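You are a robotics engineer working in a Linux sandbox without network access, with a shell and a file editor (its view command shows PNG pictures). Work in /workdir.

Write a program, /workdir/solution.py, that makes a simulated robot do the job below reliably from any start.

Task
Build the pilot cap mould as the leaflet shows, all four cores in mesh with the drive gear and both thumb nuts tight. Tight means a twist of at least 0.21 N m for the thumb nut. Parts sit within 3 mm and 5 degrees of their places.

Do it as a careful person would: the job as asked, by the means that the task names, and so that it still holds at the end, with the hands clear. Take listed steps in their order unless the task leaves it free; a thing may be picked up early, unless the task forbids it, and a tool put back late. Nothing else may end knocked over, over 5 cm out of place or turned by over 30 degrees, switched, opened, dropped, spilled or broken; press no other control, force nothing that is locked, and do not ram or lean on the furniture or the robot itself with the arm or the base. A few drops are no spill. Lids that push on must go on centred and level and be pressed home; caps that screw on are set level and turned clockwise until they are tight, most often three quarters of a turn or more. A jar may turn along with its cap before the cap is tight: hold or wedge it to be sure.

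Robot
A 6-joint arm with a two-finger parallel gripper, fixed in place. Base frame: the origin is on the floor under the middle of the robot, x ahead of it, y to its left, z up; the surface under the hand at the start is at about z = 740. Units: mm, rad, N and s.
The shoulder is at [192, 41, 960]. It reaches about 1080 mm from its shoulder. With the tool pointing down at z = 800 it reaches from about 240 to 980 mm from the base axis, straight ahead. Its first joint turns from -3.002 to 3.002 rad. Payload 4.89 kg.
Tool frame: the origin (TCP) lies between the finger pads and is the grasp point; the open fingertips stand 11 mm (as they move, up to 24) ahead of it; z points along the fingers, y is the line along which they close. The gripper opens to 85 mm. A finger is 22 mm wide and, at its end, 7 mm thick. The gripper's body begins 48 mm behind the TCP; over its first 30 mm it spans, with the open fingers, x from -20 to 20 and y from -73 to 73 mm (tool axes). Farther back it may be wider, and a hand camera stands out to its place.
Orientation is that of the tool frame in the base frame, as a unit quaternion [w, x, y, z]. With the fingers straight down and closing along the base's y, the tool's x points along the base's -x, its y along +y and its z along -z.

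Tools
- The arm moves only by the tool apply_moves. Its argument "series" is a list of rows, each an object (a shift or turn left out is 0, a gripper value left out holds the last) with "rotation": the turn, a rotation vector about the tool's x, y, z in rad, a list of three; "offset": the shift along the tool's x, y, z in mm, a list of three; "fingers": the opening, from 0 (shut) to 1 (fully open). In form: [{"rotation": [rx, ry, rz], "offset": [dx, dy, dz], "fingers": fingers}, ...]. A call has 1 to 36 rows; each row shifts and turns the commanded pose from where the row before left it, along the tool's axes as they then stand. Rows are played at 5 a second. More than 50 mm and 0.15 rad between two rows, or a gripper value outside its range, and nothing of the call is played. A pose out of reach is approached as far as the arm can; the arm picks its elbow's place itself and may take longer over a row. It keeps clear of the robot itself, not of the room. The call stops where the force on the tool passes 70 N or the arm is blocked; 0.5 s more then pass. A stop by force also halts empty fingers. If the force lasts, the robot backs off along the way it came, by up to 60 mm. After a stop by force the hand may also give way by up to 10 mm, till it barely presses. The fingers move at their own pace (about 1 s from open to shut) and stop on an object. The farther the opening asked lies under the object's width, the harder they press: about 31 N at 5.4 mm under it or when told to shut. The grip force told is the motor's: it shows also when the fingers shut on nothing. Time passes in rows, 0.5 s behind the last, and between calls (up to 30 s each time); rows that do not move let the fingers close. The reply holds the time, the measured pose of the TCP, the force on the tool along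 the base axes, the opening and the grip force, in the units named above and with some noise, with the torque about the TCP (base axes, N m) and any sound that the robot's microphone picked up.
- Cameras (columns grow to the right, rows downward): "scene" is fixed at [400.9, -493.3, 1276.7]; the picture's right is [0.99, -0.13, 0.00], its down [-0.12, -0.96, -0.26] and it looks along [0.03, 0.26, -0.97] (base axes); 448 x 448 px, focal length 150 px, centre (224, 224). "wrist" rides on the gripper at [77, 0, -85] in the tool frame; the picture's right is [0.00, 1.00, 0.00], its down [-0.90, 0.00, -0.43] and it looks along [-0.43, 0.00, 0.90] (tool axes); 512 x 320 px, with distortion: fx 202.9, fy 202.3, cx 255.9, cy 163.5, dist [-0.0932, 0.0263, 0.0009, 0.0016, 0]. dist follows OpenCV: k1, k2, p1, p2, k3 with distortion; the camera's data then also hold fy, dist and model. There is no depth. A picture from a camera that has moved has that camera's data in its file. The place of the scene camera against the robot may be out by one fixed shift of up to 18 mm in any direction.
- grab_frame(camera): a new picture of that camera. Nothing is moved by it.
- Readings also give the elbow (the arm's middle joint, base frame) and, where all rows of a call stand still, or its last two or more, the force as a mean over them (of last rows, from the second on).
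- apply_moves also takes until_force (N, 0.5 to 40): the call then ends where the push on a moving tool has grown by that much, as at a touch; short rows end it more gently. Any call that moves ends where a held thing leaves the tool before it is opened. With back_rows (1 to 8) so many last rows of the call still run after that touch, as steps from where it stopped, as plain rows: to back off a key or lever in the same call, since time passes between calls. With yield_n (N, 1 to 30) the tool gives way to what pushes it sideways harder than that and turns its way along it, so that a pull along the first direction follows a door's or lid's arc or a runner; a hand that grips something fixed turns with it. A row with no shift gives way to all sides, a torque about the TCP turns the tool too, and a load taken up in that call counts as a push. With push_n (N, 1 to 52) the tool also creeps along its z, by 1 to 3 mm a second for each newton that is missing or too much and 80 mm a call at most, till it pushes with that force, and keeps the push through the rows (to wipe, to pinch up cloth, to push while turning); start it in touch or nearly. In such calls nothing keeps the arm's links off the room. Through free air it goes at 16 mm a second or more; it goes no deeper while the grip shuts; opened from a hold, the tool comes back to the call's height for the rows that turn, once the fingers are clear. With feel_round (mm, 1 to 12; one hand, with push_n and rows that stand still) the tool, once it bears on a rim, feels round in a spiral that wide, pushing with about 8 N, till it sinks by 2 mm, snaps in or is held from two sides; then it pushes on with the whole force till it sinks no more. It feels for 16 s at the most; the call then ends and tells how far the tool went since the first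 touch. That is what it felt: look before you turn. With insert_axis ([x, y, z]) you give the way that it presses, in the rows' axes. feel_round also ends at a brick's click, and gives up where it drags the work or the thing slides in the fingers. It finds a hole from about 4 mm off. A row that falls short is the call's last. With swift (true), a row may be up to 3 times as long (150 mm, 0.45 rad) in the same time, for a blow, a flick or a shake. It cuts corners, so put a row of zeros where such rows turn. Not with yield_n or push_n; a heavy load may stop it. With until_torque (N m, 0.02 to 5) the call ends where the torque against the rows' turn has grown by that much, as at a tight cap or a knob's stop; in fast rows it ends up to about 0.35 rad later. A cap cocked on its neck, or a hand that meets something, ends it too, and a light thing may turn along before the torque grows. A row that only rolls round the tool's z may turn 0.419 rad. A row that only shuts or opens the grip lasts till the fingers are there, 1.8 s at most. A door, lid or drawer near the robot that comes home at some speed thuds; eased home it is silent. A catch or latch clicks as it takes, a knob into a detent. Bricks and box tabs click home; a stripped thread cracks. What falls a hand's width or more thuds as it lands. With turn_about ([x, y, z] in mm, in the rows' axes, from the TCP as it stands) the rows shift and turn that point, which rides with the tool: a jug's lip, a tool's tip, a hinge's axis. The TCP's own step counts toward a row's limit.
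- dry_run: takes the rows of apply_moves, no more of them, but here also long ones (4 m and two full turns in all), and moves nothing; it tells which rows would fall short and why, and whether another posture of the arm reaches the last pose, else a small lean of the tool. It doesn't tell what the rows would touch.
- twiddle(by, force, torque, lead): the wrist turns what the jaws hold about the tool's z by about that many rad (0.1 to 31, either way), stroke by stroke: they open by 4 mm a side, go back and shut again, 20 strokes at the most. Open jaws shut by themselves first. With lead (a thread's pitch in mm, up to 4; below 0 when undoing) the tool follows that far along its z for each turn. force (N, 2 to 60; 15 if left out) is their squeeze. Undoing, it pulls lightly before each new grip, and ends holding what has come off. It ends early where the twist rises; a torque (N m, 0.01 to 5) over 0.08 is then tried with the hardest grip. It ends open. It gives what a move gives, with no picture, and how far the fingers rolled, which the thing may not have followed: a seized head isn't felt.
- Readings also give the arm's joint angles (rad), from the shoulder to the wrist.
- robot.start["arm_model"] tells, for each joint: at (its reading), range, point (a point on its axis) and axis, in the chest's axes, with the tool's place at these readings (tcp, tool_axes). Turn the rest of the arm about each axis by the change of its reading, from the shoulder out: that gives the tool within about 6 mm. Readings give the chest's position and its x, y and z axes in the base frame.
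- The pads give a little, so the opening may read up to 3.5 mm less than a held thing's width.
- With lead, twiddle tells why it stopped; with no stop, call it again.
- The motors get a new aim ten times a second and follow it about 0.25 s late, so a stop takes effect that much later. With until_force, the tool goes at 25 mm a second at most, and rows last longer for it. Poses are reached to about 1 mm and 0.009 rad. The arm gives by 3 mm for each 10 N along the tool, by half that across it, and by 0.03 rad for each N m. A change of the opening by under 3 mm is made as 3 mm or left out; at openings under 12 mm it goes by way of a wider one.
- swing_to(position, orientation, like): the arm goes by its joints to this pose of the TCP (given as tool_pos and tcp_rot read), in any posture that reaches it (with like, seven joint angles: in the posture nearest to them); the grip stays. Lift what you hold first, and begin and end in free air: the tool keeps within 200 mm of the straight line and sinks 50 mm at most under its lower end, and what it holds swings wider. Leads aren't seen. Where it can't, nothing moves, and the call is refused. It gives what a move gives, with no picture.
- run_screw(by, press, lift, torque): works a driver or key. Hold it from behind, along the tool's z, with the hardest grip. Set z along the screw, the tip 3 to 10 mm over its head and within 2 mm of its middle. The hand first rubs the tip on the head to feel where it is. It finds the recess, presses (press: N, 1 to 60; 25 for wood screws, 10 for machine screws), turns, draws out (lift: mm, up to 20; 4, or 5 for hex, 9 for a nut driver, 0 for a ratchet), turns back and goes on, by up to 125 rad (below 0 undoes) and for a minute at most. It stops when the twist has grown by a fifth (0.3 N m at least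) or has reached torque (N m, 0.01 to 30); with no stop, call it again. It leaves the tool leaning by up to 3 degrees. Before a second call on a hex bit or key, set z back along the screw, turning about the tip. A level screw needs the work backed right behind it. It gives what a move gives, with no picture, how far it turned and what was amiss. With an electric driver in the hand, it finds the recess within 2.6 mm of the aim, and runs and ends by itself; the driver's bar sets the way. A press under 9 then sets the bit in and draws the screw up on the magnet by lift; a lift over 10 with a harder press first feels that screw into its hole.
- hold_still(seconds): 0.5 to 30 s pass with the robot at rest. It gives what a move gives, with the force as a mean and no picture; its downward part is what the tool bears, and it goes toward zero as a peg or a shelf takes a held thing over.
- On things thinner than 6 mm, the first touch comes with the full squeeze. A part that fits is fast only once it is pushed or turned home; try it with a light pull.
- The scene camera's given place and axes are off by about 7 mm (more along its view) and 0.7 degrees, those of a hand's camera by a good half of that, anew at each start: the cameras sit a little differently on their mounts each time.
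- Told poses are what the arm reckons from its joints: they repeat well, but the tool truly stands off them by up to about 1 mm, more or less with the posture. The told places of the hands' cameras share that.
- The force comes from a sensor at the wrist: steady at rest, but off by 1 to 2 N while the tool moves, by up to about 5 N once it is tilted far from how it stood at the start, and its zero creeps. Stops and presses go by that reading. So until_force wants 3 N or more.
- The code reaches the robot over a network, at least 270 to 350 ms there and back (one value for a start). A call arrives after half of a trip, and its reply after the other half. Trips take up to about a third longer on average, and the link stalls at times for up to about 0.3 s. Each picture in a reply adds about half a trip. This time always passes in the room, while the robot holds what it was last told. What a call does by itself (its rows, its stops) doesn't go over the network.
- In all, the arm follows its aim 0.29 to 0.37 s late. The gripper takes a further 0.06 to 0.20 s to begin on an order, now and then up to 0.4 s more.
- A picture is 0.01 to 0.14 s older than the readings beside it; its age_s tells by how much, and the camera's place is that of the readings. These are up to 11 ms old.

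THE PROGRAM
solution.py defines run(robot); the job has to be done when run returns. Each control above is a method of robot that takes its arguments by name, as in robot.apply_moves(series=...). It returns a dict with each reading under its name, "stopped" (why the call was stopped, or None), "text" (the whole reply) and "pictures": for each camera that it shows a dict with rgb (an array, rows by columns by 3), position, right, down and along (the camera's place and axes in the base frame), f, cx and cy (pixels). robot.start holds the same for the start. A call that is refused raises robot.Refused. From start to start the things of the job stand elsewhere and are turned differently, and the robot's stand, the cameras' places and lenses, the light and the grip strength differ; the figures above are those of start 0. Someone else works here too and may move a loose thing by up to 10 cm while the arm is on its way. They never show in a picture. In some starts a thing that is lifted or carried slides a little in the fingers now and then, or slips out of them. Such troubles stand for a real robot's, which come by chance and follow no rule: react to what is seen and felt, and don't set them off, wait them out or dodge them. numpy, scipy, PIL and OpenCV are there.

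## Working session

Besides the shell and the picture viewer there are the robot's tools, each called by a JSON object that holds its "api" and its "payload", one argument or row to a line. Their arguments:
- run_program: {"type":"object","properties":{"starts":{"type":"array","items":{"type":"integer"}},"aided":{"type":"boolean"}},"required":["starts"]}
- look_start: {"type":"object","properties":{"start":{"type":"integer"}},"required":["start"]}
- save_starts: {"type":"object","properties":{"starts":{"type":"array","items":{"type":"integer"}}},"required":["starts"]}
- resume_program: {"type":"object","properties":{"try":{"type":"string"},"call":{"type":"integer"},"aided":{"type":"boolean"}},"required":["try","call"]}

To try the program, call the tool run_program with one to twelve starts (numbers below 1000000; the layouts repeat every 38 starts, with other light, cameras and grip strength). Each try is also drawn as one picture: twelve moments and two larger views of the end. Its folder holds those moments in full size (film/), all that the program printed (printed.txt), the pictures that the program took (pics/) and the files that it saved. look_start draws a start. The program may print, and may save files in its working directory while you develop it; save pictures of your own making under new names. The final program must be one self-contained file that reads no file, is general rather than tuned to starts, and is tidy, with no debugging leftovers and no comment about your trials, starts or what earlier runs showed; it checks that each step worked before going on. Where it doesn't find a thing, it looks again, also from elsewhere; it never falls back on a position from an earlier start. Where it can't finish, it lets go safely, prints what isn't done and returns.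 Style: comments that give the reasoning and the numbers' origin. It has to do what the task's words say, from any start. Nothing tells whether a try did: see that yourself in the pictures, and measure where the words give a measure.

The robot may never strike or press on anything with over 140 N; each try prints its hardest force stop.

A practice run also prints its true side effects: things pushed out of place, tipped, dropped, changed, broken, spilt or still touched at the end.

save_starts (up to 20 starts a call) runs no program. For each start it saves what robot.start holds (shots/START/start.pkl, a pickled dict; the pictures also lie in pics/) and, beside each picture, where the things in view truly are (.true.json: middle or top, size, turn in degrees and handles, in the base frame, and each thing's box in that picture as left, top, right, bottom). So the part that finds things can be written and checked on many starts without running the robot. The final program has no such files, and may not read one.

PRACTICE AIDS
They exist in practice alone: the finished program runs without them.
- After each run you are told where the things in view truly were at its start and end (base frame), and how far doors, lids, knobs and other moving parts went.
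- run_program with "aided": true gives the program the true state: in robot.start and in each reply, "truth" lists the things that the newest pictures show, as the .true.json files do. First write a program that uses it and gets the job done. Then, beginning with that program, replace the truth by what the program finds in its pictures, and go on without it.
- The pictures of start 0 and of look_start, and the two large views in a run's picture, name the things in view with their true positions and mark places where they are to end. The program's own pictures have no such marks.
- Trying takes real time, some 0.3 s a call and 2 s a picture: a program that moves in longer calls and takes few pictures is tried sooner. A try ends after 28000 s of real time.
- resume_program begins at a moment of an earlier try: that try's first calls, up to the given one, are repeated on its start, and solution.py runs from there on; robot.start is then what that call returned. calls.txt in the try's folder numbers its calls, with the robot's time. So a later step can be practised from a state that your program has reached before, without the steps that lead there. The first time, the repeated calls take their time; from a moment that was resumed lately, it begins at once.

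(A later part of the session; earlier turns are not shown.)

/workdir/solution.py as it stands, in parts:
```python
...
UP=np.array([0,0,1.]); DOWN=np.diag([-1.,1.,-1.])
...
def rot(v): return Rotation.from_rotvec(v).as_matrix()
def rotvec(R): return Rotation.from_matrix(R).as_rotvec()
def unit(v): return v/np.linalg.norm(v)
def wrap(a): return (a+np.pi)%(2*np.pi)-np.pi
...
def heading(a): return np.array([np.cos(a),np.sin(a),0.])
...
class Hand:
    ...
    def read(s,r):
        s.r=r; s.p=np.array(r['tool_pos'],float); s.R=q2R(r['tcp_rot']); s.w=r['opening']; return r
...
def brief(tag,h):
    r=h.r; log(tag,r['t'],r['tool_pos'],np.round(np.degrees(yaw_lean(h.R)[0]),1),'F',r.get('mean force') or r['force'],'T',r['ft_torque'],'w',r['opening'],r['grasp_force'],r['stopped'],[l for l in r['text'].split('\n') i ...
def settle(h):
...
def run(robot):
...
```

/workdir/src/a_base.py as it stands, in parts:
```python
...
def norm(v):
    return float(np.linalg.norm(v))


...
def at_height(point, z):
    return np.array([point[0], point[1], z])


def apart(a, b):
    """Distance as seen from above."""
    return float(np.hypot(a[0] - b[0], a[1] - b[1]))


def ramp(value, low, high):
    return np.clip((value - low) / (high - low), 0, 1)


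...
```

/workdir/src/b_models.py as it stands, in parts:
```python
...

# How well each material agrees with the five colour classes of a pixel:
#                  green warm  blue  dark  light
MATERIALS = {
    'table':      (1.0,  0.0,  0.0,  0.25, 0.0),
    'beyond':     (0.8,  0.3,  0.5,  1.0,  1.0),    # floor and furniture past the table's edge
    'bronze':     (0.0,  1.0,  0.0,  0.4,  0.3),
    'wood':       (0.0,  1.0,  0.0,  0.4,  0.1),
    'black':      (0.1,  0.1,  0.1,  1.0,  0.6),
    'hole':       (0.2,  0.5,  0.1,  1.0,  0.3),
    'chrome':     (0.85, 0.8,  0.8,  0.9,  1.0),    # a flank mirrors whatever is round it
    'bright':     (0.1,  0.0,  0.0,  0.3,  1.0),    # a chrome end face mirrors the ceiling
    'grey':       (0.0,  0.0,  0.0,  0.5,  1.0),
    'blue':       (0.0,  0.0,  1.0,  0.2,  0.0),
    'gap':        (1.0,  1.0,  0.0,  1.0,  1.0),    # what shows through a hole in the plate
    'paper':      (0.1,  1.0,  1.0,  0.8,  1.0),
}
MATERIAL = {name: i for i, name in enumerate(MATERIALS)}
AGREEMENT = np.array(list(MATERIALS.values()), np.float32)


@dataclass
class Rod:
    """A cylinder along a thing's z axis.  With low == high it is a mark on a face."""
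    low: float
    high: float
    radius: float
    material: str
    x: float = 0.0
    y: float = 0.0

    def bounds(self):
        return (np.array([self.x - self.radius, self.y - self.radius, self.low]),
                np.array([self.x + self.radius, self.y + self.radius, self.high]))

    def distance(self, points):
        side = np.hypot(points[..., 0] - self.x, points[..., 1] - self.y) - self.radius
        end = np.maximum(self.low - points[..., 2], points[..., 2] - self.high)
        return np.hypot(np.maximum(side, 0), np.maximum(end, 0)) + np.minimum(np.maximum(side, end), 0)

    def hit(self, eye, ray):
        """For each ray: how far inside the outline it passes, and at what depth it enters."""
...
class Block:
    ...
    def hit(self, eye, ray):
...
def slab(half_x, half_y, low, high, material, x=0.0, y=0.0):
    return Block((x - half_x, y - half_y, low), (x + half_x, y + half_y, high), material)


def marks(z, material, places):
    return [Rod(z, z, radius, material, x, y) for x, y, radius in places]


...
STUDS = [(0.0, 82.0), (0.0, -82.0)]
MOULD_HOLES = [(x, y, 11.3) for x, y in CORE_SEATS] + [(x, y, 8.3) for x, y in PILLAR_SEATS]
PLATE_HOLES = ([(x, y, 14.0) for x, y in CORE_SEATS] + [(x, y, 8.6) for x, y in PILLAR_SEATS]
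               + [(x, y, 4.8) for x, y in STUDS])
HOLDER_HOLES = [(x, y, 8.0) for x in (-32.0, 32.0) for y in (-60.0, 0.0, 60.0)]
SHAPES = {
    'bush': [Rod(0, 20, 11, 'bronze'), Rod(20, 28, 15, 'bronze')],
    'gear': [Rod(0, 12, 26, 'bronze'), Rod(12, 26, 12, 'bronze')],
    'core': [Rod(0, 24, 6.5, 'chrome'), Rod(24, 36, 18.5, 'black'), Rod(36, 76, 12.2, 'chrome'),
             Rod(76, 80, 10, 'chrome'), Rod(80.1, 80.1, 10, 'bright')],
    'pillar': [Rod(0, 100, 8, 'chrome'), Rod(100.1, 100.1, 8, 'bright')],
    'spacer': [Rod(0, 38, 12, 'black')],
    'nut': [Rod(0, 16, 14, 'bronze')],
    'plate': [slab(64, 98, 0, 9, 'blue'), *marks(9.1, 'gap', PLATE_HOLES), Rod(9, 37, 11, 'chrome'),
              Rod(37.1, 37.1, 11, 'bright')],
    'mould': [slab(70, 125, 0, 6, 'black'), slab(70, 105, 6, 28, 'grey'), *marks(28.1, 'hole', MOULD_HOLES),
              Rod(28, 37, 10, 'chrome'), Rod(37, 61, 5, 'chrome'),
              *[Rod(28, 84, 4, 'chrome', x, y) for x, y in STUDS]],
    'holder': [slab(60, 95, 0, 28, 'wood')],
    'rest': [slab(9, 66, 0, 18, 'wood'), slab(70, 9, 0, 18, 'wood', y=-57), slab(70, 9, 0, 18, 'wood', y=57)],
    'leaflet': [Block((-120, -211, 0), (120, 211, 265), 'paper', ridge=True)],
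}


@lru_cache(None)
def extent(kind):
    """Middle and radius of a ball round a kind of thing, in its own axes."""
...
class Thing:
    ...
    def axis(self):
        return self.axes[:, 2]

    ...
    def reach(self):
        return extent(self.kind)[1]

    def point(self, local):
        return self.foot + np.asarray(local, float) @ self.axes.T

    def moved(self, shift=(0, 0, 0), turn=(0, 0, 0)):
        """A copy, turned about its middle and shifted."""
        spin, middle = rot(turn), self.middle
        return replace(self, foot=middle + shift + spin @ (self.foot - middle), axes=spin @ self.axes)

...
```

View /workdir/v/a.png

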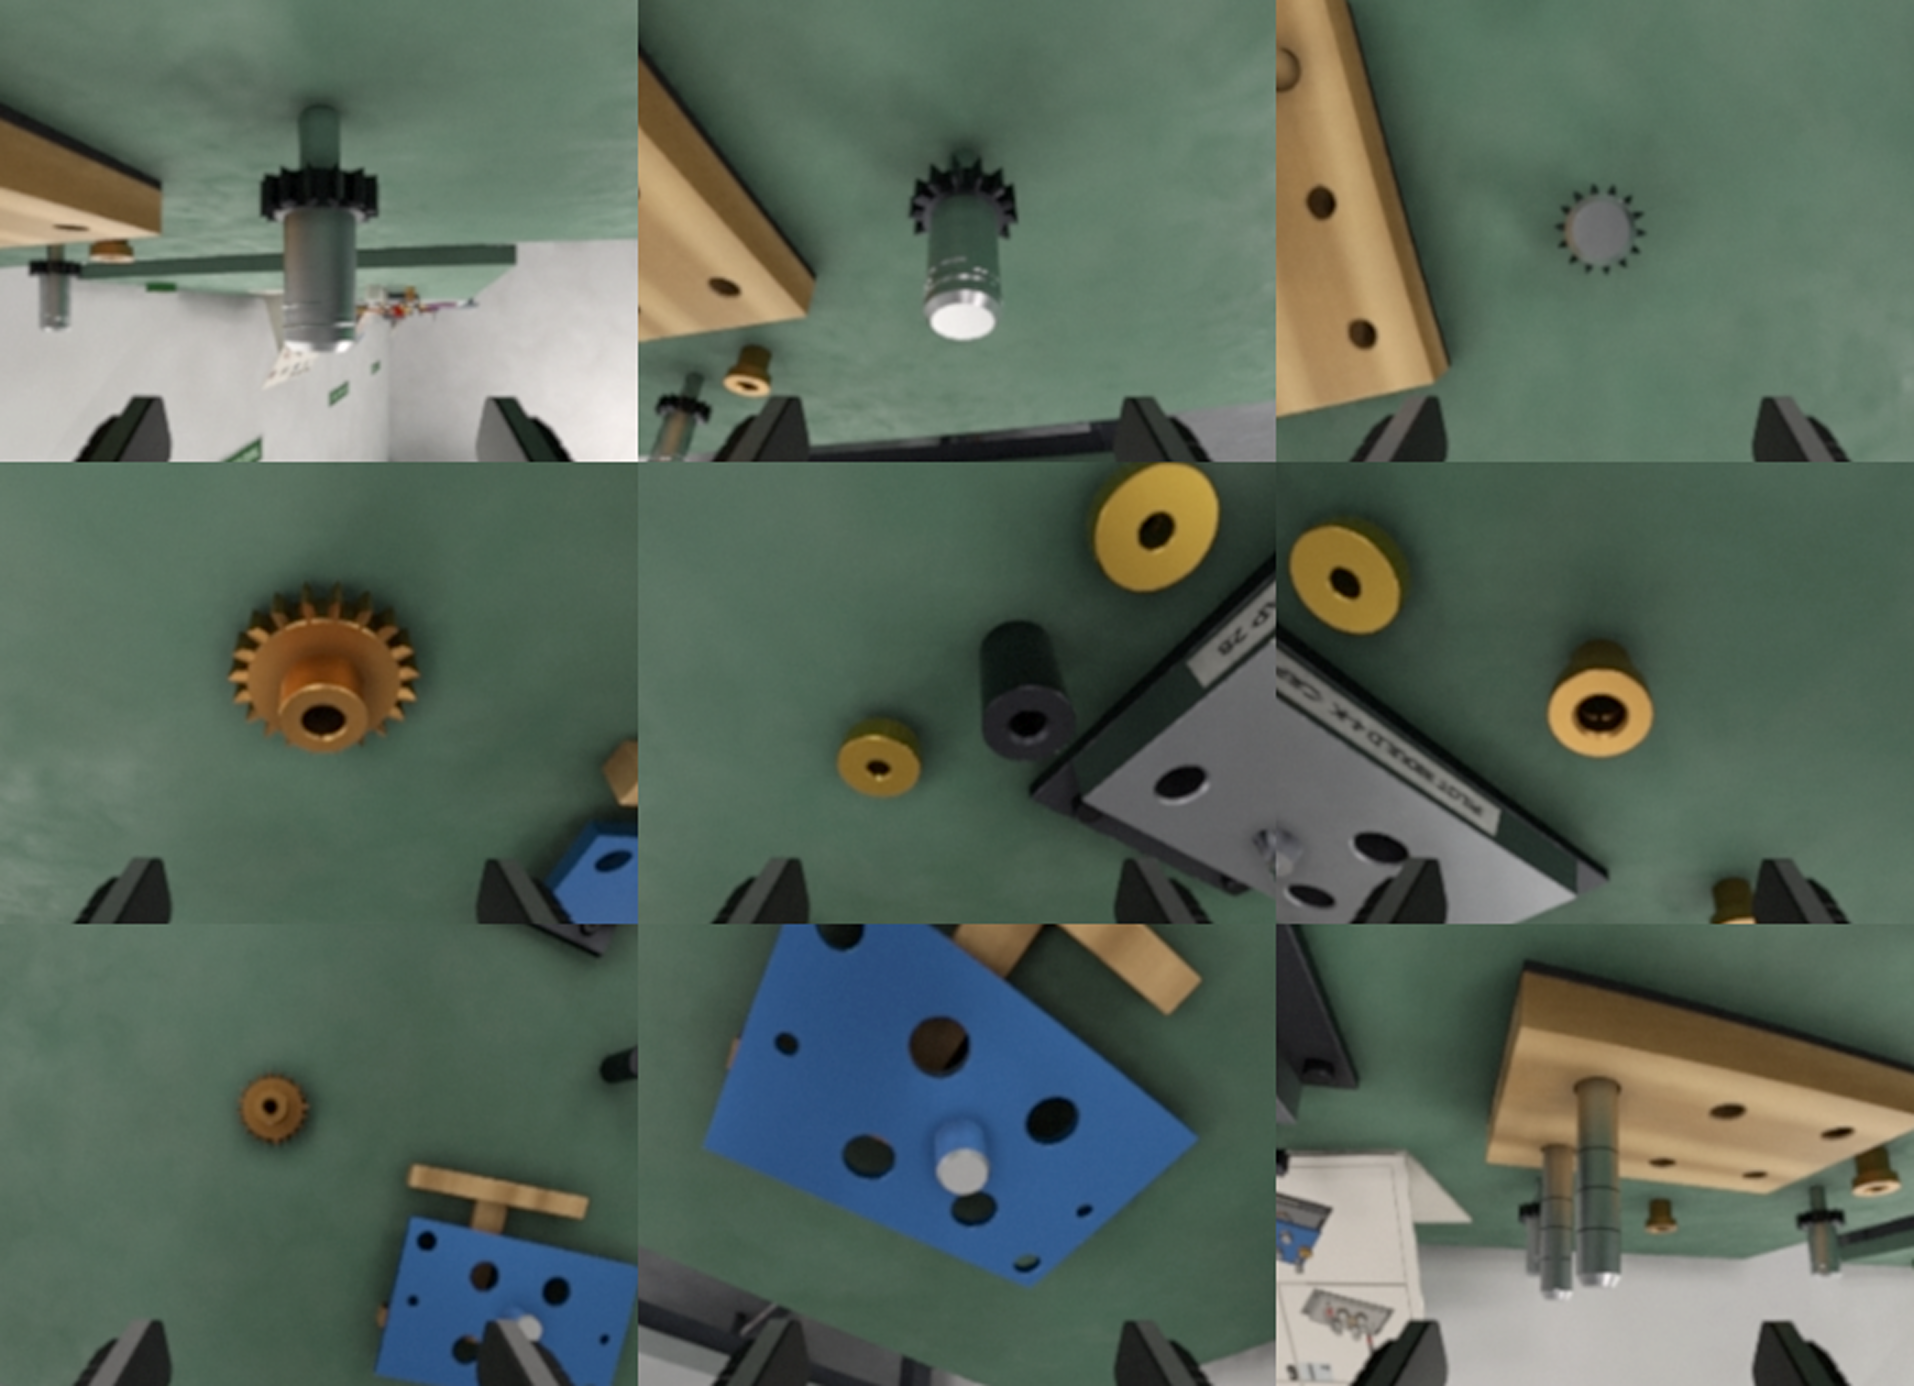

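```bash
cd /workdir && python3 - <<'EOF'
import re
s=open('src/b_models.py').read()
a=s.index("# How well each material"); b=s.index("MATERIAL = {")
s=s[:a]+'''# How well each material agrees with the five colour classes of a pixel:
#                  green warm  blue  dark  light
MATERIALS = {
    'table':      (1.0,  0.0,  0.0,  0.2,  0.0),
    'beyond':     (0.8,  0.3,  0.5,  1.0,  1.0),    # floor and furniture past the table's edge
    'bronze':     (0.1,  0.9,  0.0,  0.9,  0.3),    # a flank mirrors the table and looks dark olive
    'golden':     (0.0,  1.0,  0.0,  0.1,  0.3),    # a bronze or brass end face
    'wood':       (0.0,  1.0,  0.0,  0.5,  0.1),
    'black':      (0.1,  0.1,  0.1,  1.0,  0.6),
    'teeth':      (0.3,  0.2,  0.1,  1.0,  0.4),
    'hole':       (0.1,  0.3,  0.1,  1.0,  0.2),
    'chrome':     (0.85, 0.8,  0.8,  0.9,  1.0),    # a flank mirrors whatever is round it
    'bright':     (0.1,  0.0,  0.0,  0.2,  1.0),    # a chrome end face mirrors the ceiling
    'grey':       (0.0,  0.0,  0.0,  0.4,  1.0),
    'flank':      (0.8,  0.3,  0.3,  1.0,  1.0),    # the mould's sides
    'blue':       (0.0,  0.0,  1.0,  0.3,  0.0),
    'gap':        (1.0,  1.0,  0.2,  1.0,  1.0),    # what shows through a hole in the plate
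    'paper':      (0.1,  1.0,  1.0,  0.8,  1.0),
}
'''+s[b:]
a=s.index("@dataclass\nclass Block"); b=s.index("    def distance(self, points):\n        out")
s=s[:a]+'''@dataclass
class Block:
    """A box in a thing's axes.  With a ridge it narrows upward to that x, like a tent."""
    low: tuple
    high: tuple
    material: str
    ridge: float = None

    def bounds(self):
        return np.array(self.low, float), np.array(self.high, float)

    def __post_init__(self):
        low, high = self.bounds()
        self.normals, self.offsets = np.vstack([np.eye(3), -np.eye(3)]), np.r_[high, -low]
        if self.ridge is not None:
            for face, foot in ((0, at_height(high, low[2])), (3, low)):
                self.normals[face] = unit(self.normals[face] * (high - low)[2] + UP * abs(foot[0] - self.ridge))
                self.offsets[face] = self.normals[face] @ foot

'''+s[b:]
a=s.index("SHAPES = {"); b=s.index("@lru_cache(None)\ndef extent")
s=s[:a]+'''SHAPES = {
    'bush': [Rod(0, 20, 11, 'bronze'), Rod(20, 28, 15, 'bronze'), *face(28, 15, 'golden', bore=7)],
    'gear': [Rod(0, 12, 26, 'bronze'), *face(12, 22, 'golden'), Rod(12, 26, 12, 'bronze'),
             *face(26, 12, 'golden', bore=5)],
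    'core': [Rod(0, 24, 6.5, 'chrome'), Rod(24, 36, 18, 'teeth'), Rod(36, 76, 12.2, 'chrome'),
             Rod(76, 80, 10, 'chrome'), *face(80, 10.5, 'bright')],
    'pillar': [Rod(0, 100, 8, 'chrome'), *face(100, 8, 'bright')],
    'spacer': [Rod(0, 38, 12, 'black'), *face(38, 12, 'black', bore=4.5)],
    'nut': [Rod(0, 16, 14, 'bronze'), *face(16, 14, 'golden', bore=4)],
    'plate': [slab(64, 98, 0, 9, 'blue'), *marks(9, 'gap', PLATE_HOLES), Rod(9, 37, 11, 'chrome'),
              *face(37, 11, 'bright')],
    'mould': [slab(70, 125, 0, 6, 'flank'), slab(70, 105, 6, 27.9, 'flank'), slab(70, 105, 27.9, 28, 'grey'),
              *marks(28, 'hole', MOULD_HOLES), Rod(28, 37, 10, 'chrome'), Rod(37, 61, 5, 'chrome'),
              *[Rod(28, 84, 4, 'chrome', x, y) for x, y in STUDS]],
    'holder': [slab(60, 95, 0, 4, 'hole'), slab(60, 95, 4, 28, 'wood')],
    'rest': [slab(9, 66, 0, 18, 'wood'), slab(70, 9, 0, 18, 'wood', y=-57), slab(70, 9, 0, 18, 'wood', y=57)],
    'leaflet': [Block((-97, -211, 0), (97, 211, 265), 'paper', ridge=50)],
}


'''+s[b:]
s=s.replace('''    return [Rod(z, z, radius, material, x, y) for x, y, radius in places]
''','''    return [Rod(z + 0.1, z + 0.1, radius, material, x, y) for x, y, radius in places]


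def face(z, radius, material, bore=None):
    return marks(z, material, [(0, 0, radius)]) + (marks(z + 0.1, 'hole', [(0, 0, bore)]) if bore else [])
''')
s+='''

# The gripper, in tool axes.  Its fingers swing on links 57.5 mm long, so the tips move forward as
# they shut: 11 mm ahead of the TCP when open, 24 mm when shut, as the task says.
def tips_ahead(opening):
    return 11 + np.sqrt(57.5 ** 2 - (37 - (85.4 - opening) / 2) ** 2) - 44.2


def gripper_blocks(opening):
    """Fingers and palm.  A finger thickens away from its tip, as measured on its pictures."""
    tip, inner = tips_ahead(opening), opening / 2
    blocks = [slab(20, 42, -80, -48, 'black')]
    for back, front, half_x, near, far in ((20, 0, 11, inner, inner + 9),
                                           (37, 20, 12, inner, inner + 15),
                                           (45, 37, 20, inner, inner + 26),
                                           (tip + 80, 45, 20, min(inner, 30), max(inner + 32, 62))):
        for side in (1, -1):
            blocks.append(slab(half_x, (far - near) / 2, tip - back, tip - front, 'black', y=side * (near + far) / 2))
    return blocks
'''
open('src/b_models.py','w').write(s)
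EOF
cat > src/c_sight.py <<'EOF'


# ---------------------------------------------------------------- pictures

@lru_cache(None)
def pixel_rays(lens):
    """The unit ray of every pixel, in the camera's axes."""
    height, width, fx, fy, cx, cy, *distortion = lens
    pixels = np.dstack(np.meshgrid(np.arange(width), np.arange(height))).astype(float).reshape(-1, 1, 2)
    flat = cv2.undistortPointsIter(pixels, np.array([[fx, 0, cx], [0, fy, cy], [0, 0, 1]]), np.array(distortion),
                                   None, None, (cv2.TERM_CRITERIA_COUNT, 20, 0)).reshape(height, width, 2)
    rays = np.dstack([flat, np.ones((height, width))])
    return (rays / np.linalg.norm(rays, axis=2, keepdims=True)).astype(np.float32)


def greenish(rgb):
    return (rgb[..., 1] > 1.12 * rgb[..., 0]) & (rgb[..., 1] > 1.03 * rgb[..., 2]) & (rgb[..., 1] > 25)


def table_colour(views):
    pixels = np.concatenate([view.rgb[::4, ::4].reshape(-1, 3) for view in views]).astype(float)
    return np.median(pixels[greenish(pixels)], axis=0)


def colour_classes(rgb, table):
    """Shares of green, warm, blue, dark and light in each pixel.

    The green table serves as a grey card: scaled so that it reads (90, 125, 100), steel is neutral
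    whatever the light.  The limits lie midway between the colours that the materials then have.
    """
    image = cv2.GaussianBlur(rgb.astype(np.float32), (0, 0), 0.6) * np.float32((90, 125, 100) / table)
    (r, g, b), level = cv2.split(image), image.mean(2)
    scale = level + 12                                  # damps the hue of nearly black pixels
    blue = ramp((b - g) / scale, 0.08, 0.24)
    warm = ramp((r - b) / scale, 0.16, 0.36) * ramp((r - g) / scale, -0.2, -0.05)
    green = ramp((g - r) / scale, 0.10, 0.20) * (1 - blue)
    # Dark is judged against the table near by, since the arm shades parts of it.
    near_table = cv2.blur(green * level, (61, 61)) + 0.02 * 95
    lit = ramp(level * (cv2.blur(green, (61, 61)) + 0.02) / near_table, 0.34, 0.54)
    light = np.clip(1 - blue - warm - green, 0, 1)
    return np.dstack([green * lit, warm * lit, blue * lit, 1 - lit, light * lit]).astype(np.float32)


class View:
    """One picture of the hand camera, with the place that it was taken from."""

    def __init__(self, picture, tcp, tool_axes, opening):
        self.rgb = np.asarray(picture['rgb'])
        self.lens = (*self.rgb.shape[:2], picture['f'], picture.get('fy', picture['f']), picture['cx'],
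                     picture['cy'], *picture.get('dist', [0.0] * 5))
        u, _, vt = np.linalg.svd(np.array([picture['right'], picture['down'], picture['along']], float))
        self.told_eye, self.told_axes = np.array(picture['position'], float), u @ vt
        self.tcp, self.tool_axes, self.opening = tcp, tool_axes, opening
        self.correct(np.zeros(6))

    def correct(self, error):
        """Takes the camera's error on its mount: a shift, and a turn in mrad, in its own axes."""
        self.eye = self.told_eye + error[:3] @ self.told_axes
        self.axes = rot(error[3:] / 1000) @ self.told_axes

    def develop(self, error, table):
        """Classes the pixels, and finds those that the gripper leaves free."""
        self.correct(error)
        self.classes = colour_classes(self.rgb, table)
        rays = pixel_rays(self.lens)[::2, ::2]
        eye = ((self.eye - self.tcp) @ self.tool_axes).astype(np.float32)[:, None]
        ray = (rays.reshape(-1, 3) @ (self.axes @ self.tool_axes)).T.astype(np.float32)
        hidden = np.zeros(ray.shape[1], np.uint8)
        for block in gripper_blocks(self.opening):
            inside, depth = block.hit(eye, ray)
            hidden |= (inside > 0) & (depth > 0)
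        hidden = cv2.resize(hidden.reshape(rays.shape[:2]), self.rgb.shape[1::-1], interpolation=cv2.INTER_NEAREST)
        self.free = cv2.dilate(hidden, np.ones((7, 7), np.uint8)) == 0
        return self

    def project(self, points):
        """Pixels of points; far outside the picture for points beside or behind the camera."""
        _, _, fx, fy, cx, cy, k1, k2, p1, p2, k3 = self.lens
        q = (points - self.eye) @ self.axes.T
        depth = np.maximum(q[..., 2], 1.0)
        x, y = np.clip(q[..., 0] / depth, -3, 3), np.clip(q[..., 1] / depth, -3, 3)
        x = np.where(q[..., 2] > 1, x, 3)
        r2 = x * x + y * y
        radial = 1 + r2 * (k1 + r2 * (k2 + r2 * k3))
        return np.stack([fx * (x * radial + 2 * p1 * x * y + p2 * (r2 + 2 * x * x)) + cx,
                         fy * (y * radial + p1 * (r2 + 2 * y * y) + 2 * p2 * x * y) + cy], -1)

    def sample(self, image, points, outside=0):
        """The image's values at a 2-D array of points."""
        return cv2.remap(image, self.project(points).astype(np.float32), None, cv2.INTER_LINEAR,
                         borderValue=outside)

    def shows(self, point):
        return self.sample(self.free.astype(np.float32), np.reshape(point, (1, 1, 3)))[0, 0] > 0.5

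    def on_level(self, pixels, z):
        """Where the rays of whole pixels (column, row) meet a level plane."""
        rays = pixel_rays(self.lens)[pixels[:, 1], pixels[:, 0]] @ self.axes
        return self.eye + rays * ((z - self.eye[2]) / rays[:, 2:])


# A map of the table from above, wide enough for all that the arm can reach.
CELL = 3.0
MAP_X, MAP_Y = np.arange(150, 1300, CELL), np.arange(-1100, 600, CELL)


def map_points(z):
    x, y = np.meshgrid(MAP_X, MAP_Y, indexing='ij')
    return np.dstack([x, y, np.full_like(x, z)])


def map_value(chart, x, y):
    rows = np.clip((x - MAP_X[0]) / CELL + 0.5, 0, len(MAP_X) - 1).astype(int)
    return chart[rows, np.clip((y - MAP_Y[0]) / CELL + 0.5, 0, len(MAP_Y) - 1).astype(int)]


def disc(radius):
    size = 2 * int(round(radius / CELL)) + 1
    return cv2.getStructuringElement(cv2.MORPH_ELLIPSE, (size, size))


def from_above(views, images, points):
    """The images' mean at those points; steep and near views count most."""
    total, weights = 0.0, 1e-4
    for view, image in zip(views, images):
        offset = view.eye - points
        distance = np.linalg.norm(offset, axis=2)
        weight = view.sample(view.free.astype(np.float32), points) * ramp(offset[..., 2] / distance, 0.45, 0.8)
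        weight *= 300 / distance
        values = view.sample(image, points)
        total, weights = total + weight[..., None] * np.atleast_3d(values), weights + weight
    return np.squeeze(total / (weights[..., None] + 0.05)), weights


class Sight:
    """The pixels of some views round a point, to be compared with models of things.

    A ray is cast for each pixel.  `value` tells how well its colour agrees with the material that
    it meets among the known things; a further thing is judged by how much agreement it adds.
    """

    def __init__(self, views, centre, radius, things, table, budget=9000):
        chosen = []
        for view in views:
            towards = centre - view.eye
            sine = min(radius / norm(towards), 1.0)
            limit = np.sqrt(1 - sine ** 2) if sine < 1 else -1
            chosen.append((pixel_rays(view.lens) @ np.float32(view.axes @ unit(towards)) > limit) & view.free)
        self.stride = max(1, int(np.ceil(np.sqrt(sum(c.sum() for c in chosen) / budget))))
        lattice = (slice(None, None, self.stride),) * 2
        self.chosen = [c[lattice] for c in chosen]
        eyes, rays, classes = [], [], []
        for view, c in zip(views, self.chosen):
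            rays.append(pixel_rays(view.lens)[lattice][c] @ view.axes)
            eyes.append(np.broadcast_to(view.eye, rays[-1].shape))
            classes.append(view.classes[lattice][c])
        self.eye, self.ray = (np.ascontiguousarray(np.concatenate(v).T, np.float32) for v in (eyes, rays))
        self.agreement = AGREEMENT @ np.concatenate(classes).T
        self.blur = max(1.5, self.stride) / views[0].lens[2]       # width of an edge, as an angle
        self.depth = np.float32((TABLE - 1 - self.eye[2]) / np.minimum(self.ray[2], -0.01))
        ground = self.eye + self.ray * self.depth
        self.value = np.where(map_value(table, ground[0], ground[1]),
                              self.agreement[MATERIAL['table']], self.agreement[MATERIAL['beyond']])
        for thing in things:
            self.add(thing)

    def paint(self, thing, some=slice(None)):
        """Agreement and depth with that thing in place, and how much of its telling faces shows."""
        into = np.float32(thing.axes.T)
        eye, ray = into @ (self.eye[:, some] - np.float32(thing.foot)[:, None]), into @ self.ray[:, some]
        value, depth, shown = self.value[some], self.depth[some], 0.0
        for solid in SHAPES[thing.kind]:
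            inside, t = solid.hit(eye, ray)
            cover = np.clip(0.5 + inside / (np.maximum(t, 30) * self.blur), 0, 1) * ((t < depth + 0.05) & (t > 0))
            value = value + cover * (self.agreement[MATERIAL[solid.material], some] - value)
            shown = shown + cover * ((solid.material != 'chrome') - shown)
            depth = np.where(cover > 0.5, t, depth)
        return value, depth, shown

    def add(self, thing):
        offset = np.float32(thing.middle)[:, None] - self.eye
        some = np.flatnonzero((offset ** 2).sum(0) - (offset * self.ray).sum(0) ** 2 < (thing.reach + 3) ** 2)
        if len(some):
            self.value[some], self.depth[some], _ = self.paint(thing, some)

    def gain(self, thing):
        """The agreement that a thing adds, in pixels."""
        return float((self.paint(thing)[0] - self.value).sum()) * self.stride ** 2

    def support(self, thing):
        """The gain as a share of the thing's pixels: near 1 if it is there, 0 or less if not."""
        value, _, shown = self.paint(thing)
        return float((value - self.value).sum() / (np.sum(shown) + 30 / self.stride ** 2))

    def area(self, thing):
        return float(np.sum(self.paint(thing)[2])) * self.stride ** 2

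    def fit(self, pose, steps, fine=0.03):
        """The best of the things pose(numbers), looked for from zeros on in steps of those sizes."""
        steps = np.asarray(steps, float)
        best = minimize(lambda u: -self.gain(pose(u * steps)), np.zeros(len(steps)), method='Nelder-Mead',
                        options=dict(initial_simplex=np.eye(len(steps) + 1, len(steps), -1), xatol=fine,
                                     fatol=np.inf, maxfev=70 * len(steps)))
        return pose(best.x * steps)

    def slide(self, thing, step=4.0, turn=None, fine=0.03):
        """Fits a thing's place on the table, and its heading too if a step is given for that."""
        if turn is None:
            return self.fit(lambda u: replace(thing, foot=thing.foot + (*u, 0)), [step] * 2, fine)
        return self.fit(lambda u: thing.moved((*u[:2], 0), u[2] * UP), [step, step, turn], fine)

    def float(self, thing, step=3.0, turn=0.08, fine=0.03):
        """Fits a thing's place and attitude freely; a round thing has no turn about its axis."""
        count = 3 if thing.kind == 'plate' else 2
        return self.fit(lambda u: thing.moved(u[:3], thing.axes[:, :count] @ u[3:]), [step] * 3 + [turn] * count, fine)


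# ---------------------------------------------------------------- the mould and the camera's error

def dark_holes(view):
    """Middles (x + iy) of the dark round spots on grey, taken to lie in the mould's top."""
    image = cv2.GaussianBlur(view.rgb.astype(np.float32), (0, 0), 0.7)
    round_it = cv2.morphologyEx(image, cv2.MORPH_CLOSE, np.ones((35, 35), np.uint8))
    found = []
    for outline in cv2.findContours(np.uint8(image.sum(2) < 0.6 * round_it.sum(2)), cv2.RETR_LIST,
                                    cv2.CHAIN_APPROX_NONE)[0]:
        if len(outline) < 12:
            continue
        points = view.on_level(outline[:, 0], TABLE + 28)[:, :2]
        middle = (points.max(0) + points.min(0)) / 2
        radii = np.linalg.norm(points - middle, axis=1)
        colour = round_it[outline[0, 0, 1], outline[0, 0, 0]]
        if 5.5 < radii.mean() < 14 and radii.std() < 0.13 * radii.mean() and colour.max() < 1.6 * colour.min():
            found.append(complex(*middle))
    return np.array(found)


def spot_mould(view):
    """The mould, if five of its six holes show in their pattern."""
    holes, pattern = dark_holes(view), np.array([complex(x, y) for x, y, _ in MOULD_HOLES])
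    best, mould = 4.5, None
    for a in holes:
        for b in holes:
            turn = (b - a) / (pattern[1] - pattern[0])
            if abs(abs(turn) - 1) > 0.12:               # the camera's error scales it by up to 5 %
                continue
            for quarter in (1, 1j):
                middle = a - turn * pattern[0]
                miss = np.abs((middle + turn * quarter * pattern)[:, None] - holes).min(1)
                score = np.sum(np.where(miss < 9, 1 - miss / 60, 0))
                if score > best:
                    yaw = wrap(2 * np.angle(turn * quarter)) / 2        # it is the same both ways round
                    best, mould = score, Thing('mould', np.array([middle.real, middle.imag, TABLE]), rot(yaw * UP), True)
    return mould


def hole_rims(view, mould):
    """For each hole that shows well: points of its rim in the model, and the pixels of its edge."""
    level = cv2.GaussianBlur(view.rgb.astype(np.float32).mean(2), (0, 0), 0.6)
    spokes = np.array([heading(a) for a in np.arange(24) * np.pi / 12])
    radii = np.arange(-4.5, 4.6, 0.25)
    for x, y, radius in MOULD_HOLES:
        rim = (x, y, 28) + radius * spokes
        points = mould.point(rim[:, None] + radii[:, None] * spokes[:, None])
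        if view.sample(view.free.astype(np.float32), points).min() < 1:
            continue
        profiles = view.sample(level, points)
        half = (np.median(profiles[:, 0]) + np.median(profiles[:, -1])) / 2
        good = (profiles[:, 0] < half) & (profiles[:, -1] > half)
        if good.sum() < 18 or np.median(profiles[:, 0]) > 0.6 * np.median(profiles[:, -1]):
            continue
        edge = np.array([np.interp(half, np.maximum.accumulate(p), radii) for p in profiles[good]])
        yield rim[good], spokes[good], view.project(mould.point(rim[good] + edge[:, None] * spokes[good]))


def calibrate(views, mould):
    """The camera's error on its mount and the mould's place, from the rims of its holes.

    Seen with the hand turned in several ways, the two can be told apart, so the result holds in
    the arm's own reckoning.  Returns the error, the mould and the number of holes that were used.
    """
    guesses = [spot_mould(view) for view in views]
    pairs = [(v, g) for v, g in zip(views, guesses) if g is not None and apart(g.foot, mould.foot) < 40]
    error, rims = np.zeros(6), []
    for _ in range(2):
        rims = [(view, *rim) for view, guess in pairs
                for rim in hole_rims(view, replace(guess, axes=mould.axes))]
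        if len(rims) < 12:
            break

        def misses(u):
            placed, result = mould.moved((u[6], u[7], 0), u[8] / 1000 * UP), [u[:6] / (6, 6, 10, 10, 10, 10)]
            for view, rim, spokes, pixels in rims:
                view.correct(u[:6])
                inner, outer = (view.project(placed.point(rim + k * spokes)) for k in (u[9], u[9] + 1))
                outward = (outer - inner) / np.linalg.norm(outer - inner, axis=1, keepdims=True)
                result.append(((pixels - inner) * outward).sum(1) / 0.5)
            return np.concatenate(result)

        u = least_squares(misses, np.r_[error, np.zeros(4)], loss='soft_l1', diff_step=None, x_scale=1.0).x
        error, mould = u[:6], mould.moved((u[6], u[7], 0), u[8] / 1000 * UP)
        for view in views:
            view.correct(error)
        pairs = [(view, mould) for view in views]
    return error, mould, len(rims)
EOF
cat > build.py <<'EOF'
import glob,sys,re
dev = len(sys.argv)>1 and sys.argv[1]=='dev'
s=''.join(open(f).read() for f in sorted(glob.glob('/workdir/src/[a-y]_*.py')))
if dev: s+=open('/workdir/src/z_dev.py').read()
else: s=''.join(l for l in s.splitlines(True) if not l.rstrip().endswith('#DEV'))
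open('/workdir/'+(sys.argv[2] if len(sys.argv)>2 else 'solution.py'),'w').write(s)
EOF
cat > off.py <<'EOF'
import subprocess,pickle,numpy as np,time,sys
subprocess.run('python3 /workdir/build.py clean sol.py',shell=True)
from sol import *
import sol
SURV=(1,2,9,13,14,17,19,21,23,29,31,37)
KIND={'bronze bush':'bush','geared core':'core','drive gear':'gear','guide pillar':'pillar','black spacer':'spacer','stripper plate':'plate','thumb nut':'nut','core holder':'holder','plate rest':'rest','leaflet':'leaflet'}
def load(run):
    S=pickle.load(open(f'/workdir/runs/{run}/shots.pkl','rb')); T={}
    for s in S:
        for t in s['truth'] or []: T[(t['name'],tuple(t['centre']))]=t
    return [View(s['pic'],s['p'],s['R'],s['opening']) for s in S],list(T.values()),S
def prep(i):
    V,T,S=load(f'007_start{i}'); tab=table_colour(V)
    for v in V: v.develop(np.zeros(6),tab)
    G=[g for g in map(spot_mould,V) if g is not None]; m=min(G,key=lambda a:sum(apart(a.foot,b.foot) for b in G))
    err,m,n=calibrate(V,m)
    for v in V: v.develop(err,tab)
    return V,T,m,err,n,G
def outline(v,things,im,col=(255,0,0),k=1):
    for t in things:
        for s in SHAPES[t.kind]:
            lo,hi=s.bounds()
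            if isinstance(s,Rod):
                a=np.linspace(0,2*np.pi,25); L=[np.c_[s.x+s.radius*np.cos(a),s.y+s.radius*np.sin(a),np.full(25,z)] for z in {s.low,s.high}]
            else:
                tl,th=(lo[0],hi[0]) if s.ridge is None else (s.ridge,s.ridge)
                B=np.array([[lo[0],lo[1],lo[2]],[hi[0],lo[1],lo[2]],[hi[0],hi[1],lo[2]],[lo[0],hi[1],lo[2]]]);U=np.array([[tl,lo[1],hi[2]],[th,lo[1],hi[2]],[th,hi[1],hi[2]],[tl,hi[1],hi[2]]])
                L=[np.linspace(a,b,12) for j in range(4) for a,b in((B[j],B[j-1]),(U[j],U[j-1]),(B[j],U[j]))]
            for P in L:
                uv=v.project(t.point(P)); uv=uv[(np.abs(uv-(256,160))<(330,260)).all(1)]
                if len(uv)>1: cv2.polylines(im,[np.int32(((uv+.5)*k-.5)*16)],False,col,1,cv2.LINE_AA,4)
    return im
def show(v,things,k=2,cls=False,gamma=0.8):
    im=(255*(v.rgb/255.)**gamma).astype(np.uint8) if not cls else (v.classes@np.array([[0,150,0],[255,150,0],[0,0,255],[0,0,0],[255,255,255]])).clip(0,255).astype(np.uint8)
    im=im.copy(); im[~v.free]=im[~v.free]//2+np.uint8([60,0,60])
    return outline(v,things,cv2.resize(im,None,fx=k,fy=k,interpolation=cv2.INTER_CUBIC),k=k)
def grid(P,cols,out='/workdir/v/a.png'):
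    P=list(P)
    while len(P)%cols: P.append(P[0]*0)
    cv2.imwrite(out,np.vstack([np.hstack(P[cols*r:cols*r+cols]) for r in range(len(P)//cols)])[...,::-1])
EOF
cat > t1.py <<'EOF'
from off import *
P=[]
for i in SURV:
    t=time.time(); V,T,m,err,n,G=prep(i); print(i,len(G),np.round(m.foot,1),round(np.degrees(rotvec(m.axes)[2]),2),np.round(err,1),n,round(time.time()-t,1))
    if i in(14,21,31): P+=[show(V[9],[m]),show(V[9],[],cls=True)]
grid(P,2)
EOF
python3 t1.py
```

```text
1 6 [ 616.2 -249.8  740. ] 0.02 [ 0.7 -1.9 -2.2 -4.5  1.5  3.4] 51 1.7
2 5 [ 565.3 -250.1  740. ] 0.03 [ 1.1  2.8 -0.8 -3.6  1.2 -1.4] 40 1.7
9 7 [ 666.3 -299.6  740. ] 0.14 [ 1.1 -1.5 -2.3  1.  -6.7 -2.3] 61 1.7
13 7 [ 764.5 -150.7  740. ] 0.02 [-5.2  5.   1.5  3.6 -1.8  1.3] 56 1.6
14 7 [ 616.2 -350.6  740. ] 0.01 [  2.3   2.  -13.9   6.4   6.8  -2.4] 61 1.6
17 7 [ 614.9 -350.   740. ] 0.06 [-2.1  1.1 -1.   6.9  1.4  5.3] 57 1.7
19 9 [ 715.4 -300.7  740. ] 0.01 [-2.  -1.4 -0.   2.  -3.  -4.3] 63 1.8
21 5 [ 564.7 -348.7  740. ] 0.05 [-0.6  1.2  5.1  1.   4.1 -3.7] 49 1.4
23 8 [ 614.6 -399.7  740. ] 0.1 [ 2.2 -0.6 -1.7 -0.2 -2.9  1.5] 61 1.8
29 5 [ 566.3 -349.2  740. ] 0.07 [ 1.5  3.8  1.6 -6.3 -4.6  4.1] 48 1.5
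31 7 [ 565.7 -400.1  740. ] 0.06 [ 4.1  1.5 -6.   1.5  1.6  0.3] 54 1.6
37 5 [ 565.6 -350.5  740. ] 0.05 [ 0.9 -1.7  7.8 -7.1 -3.5 -0.9] 48 1.5
```

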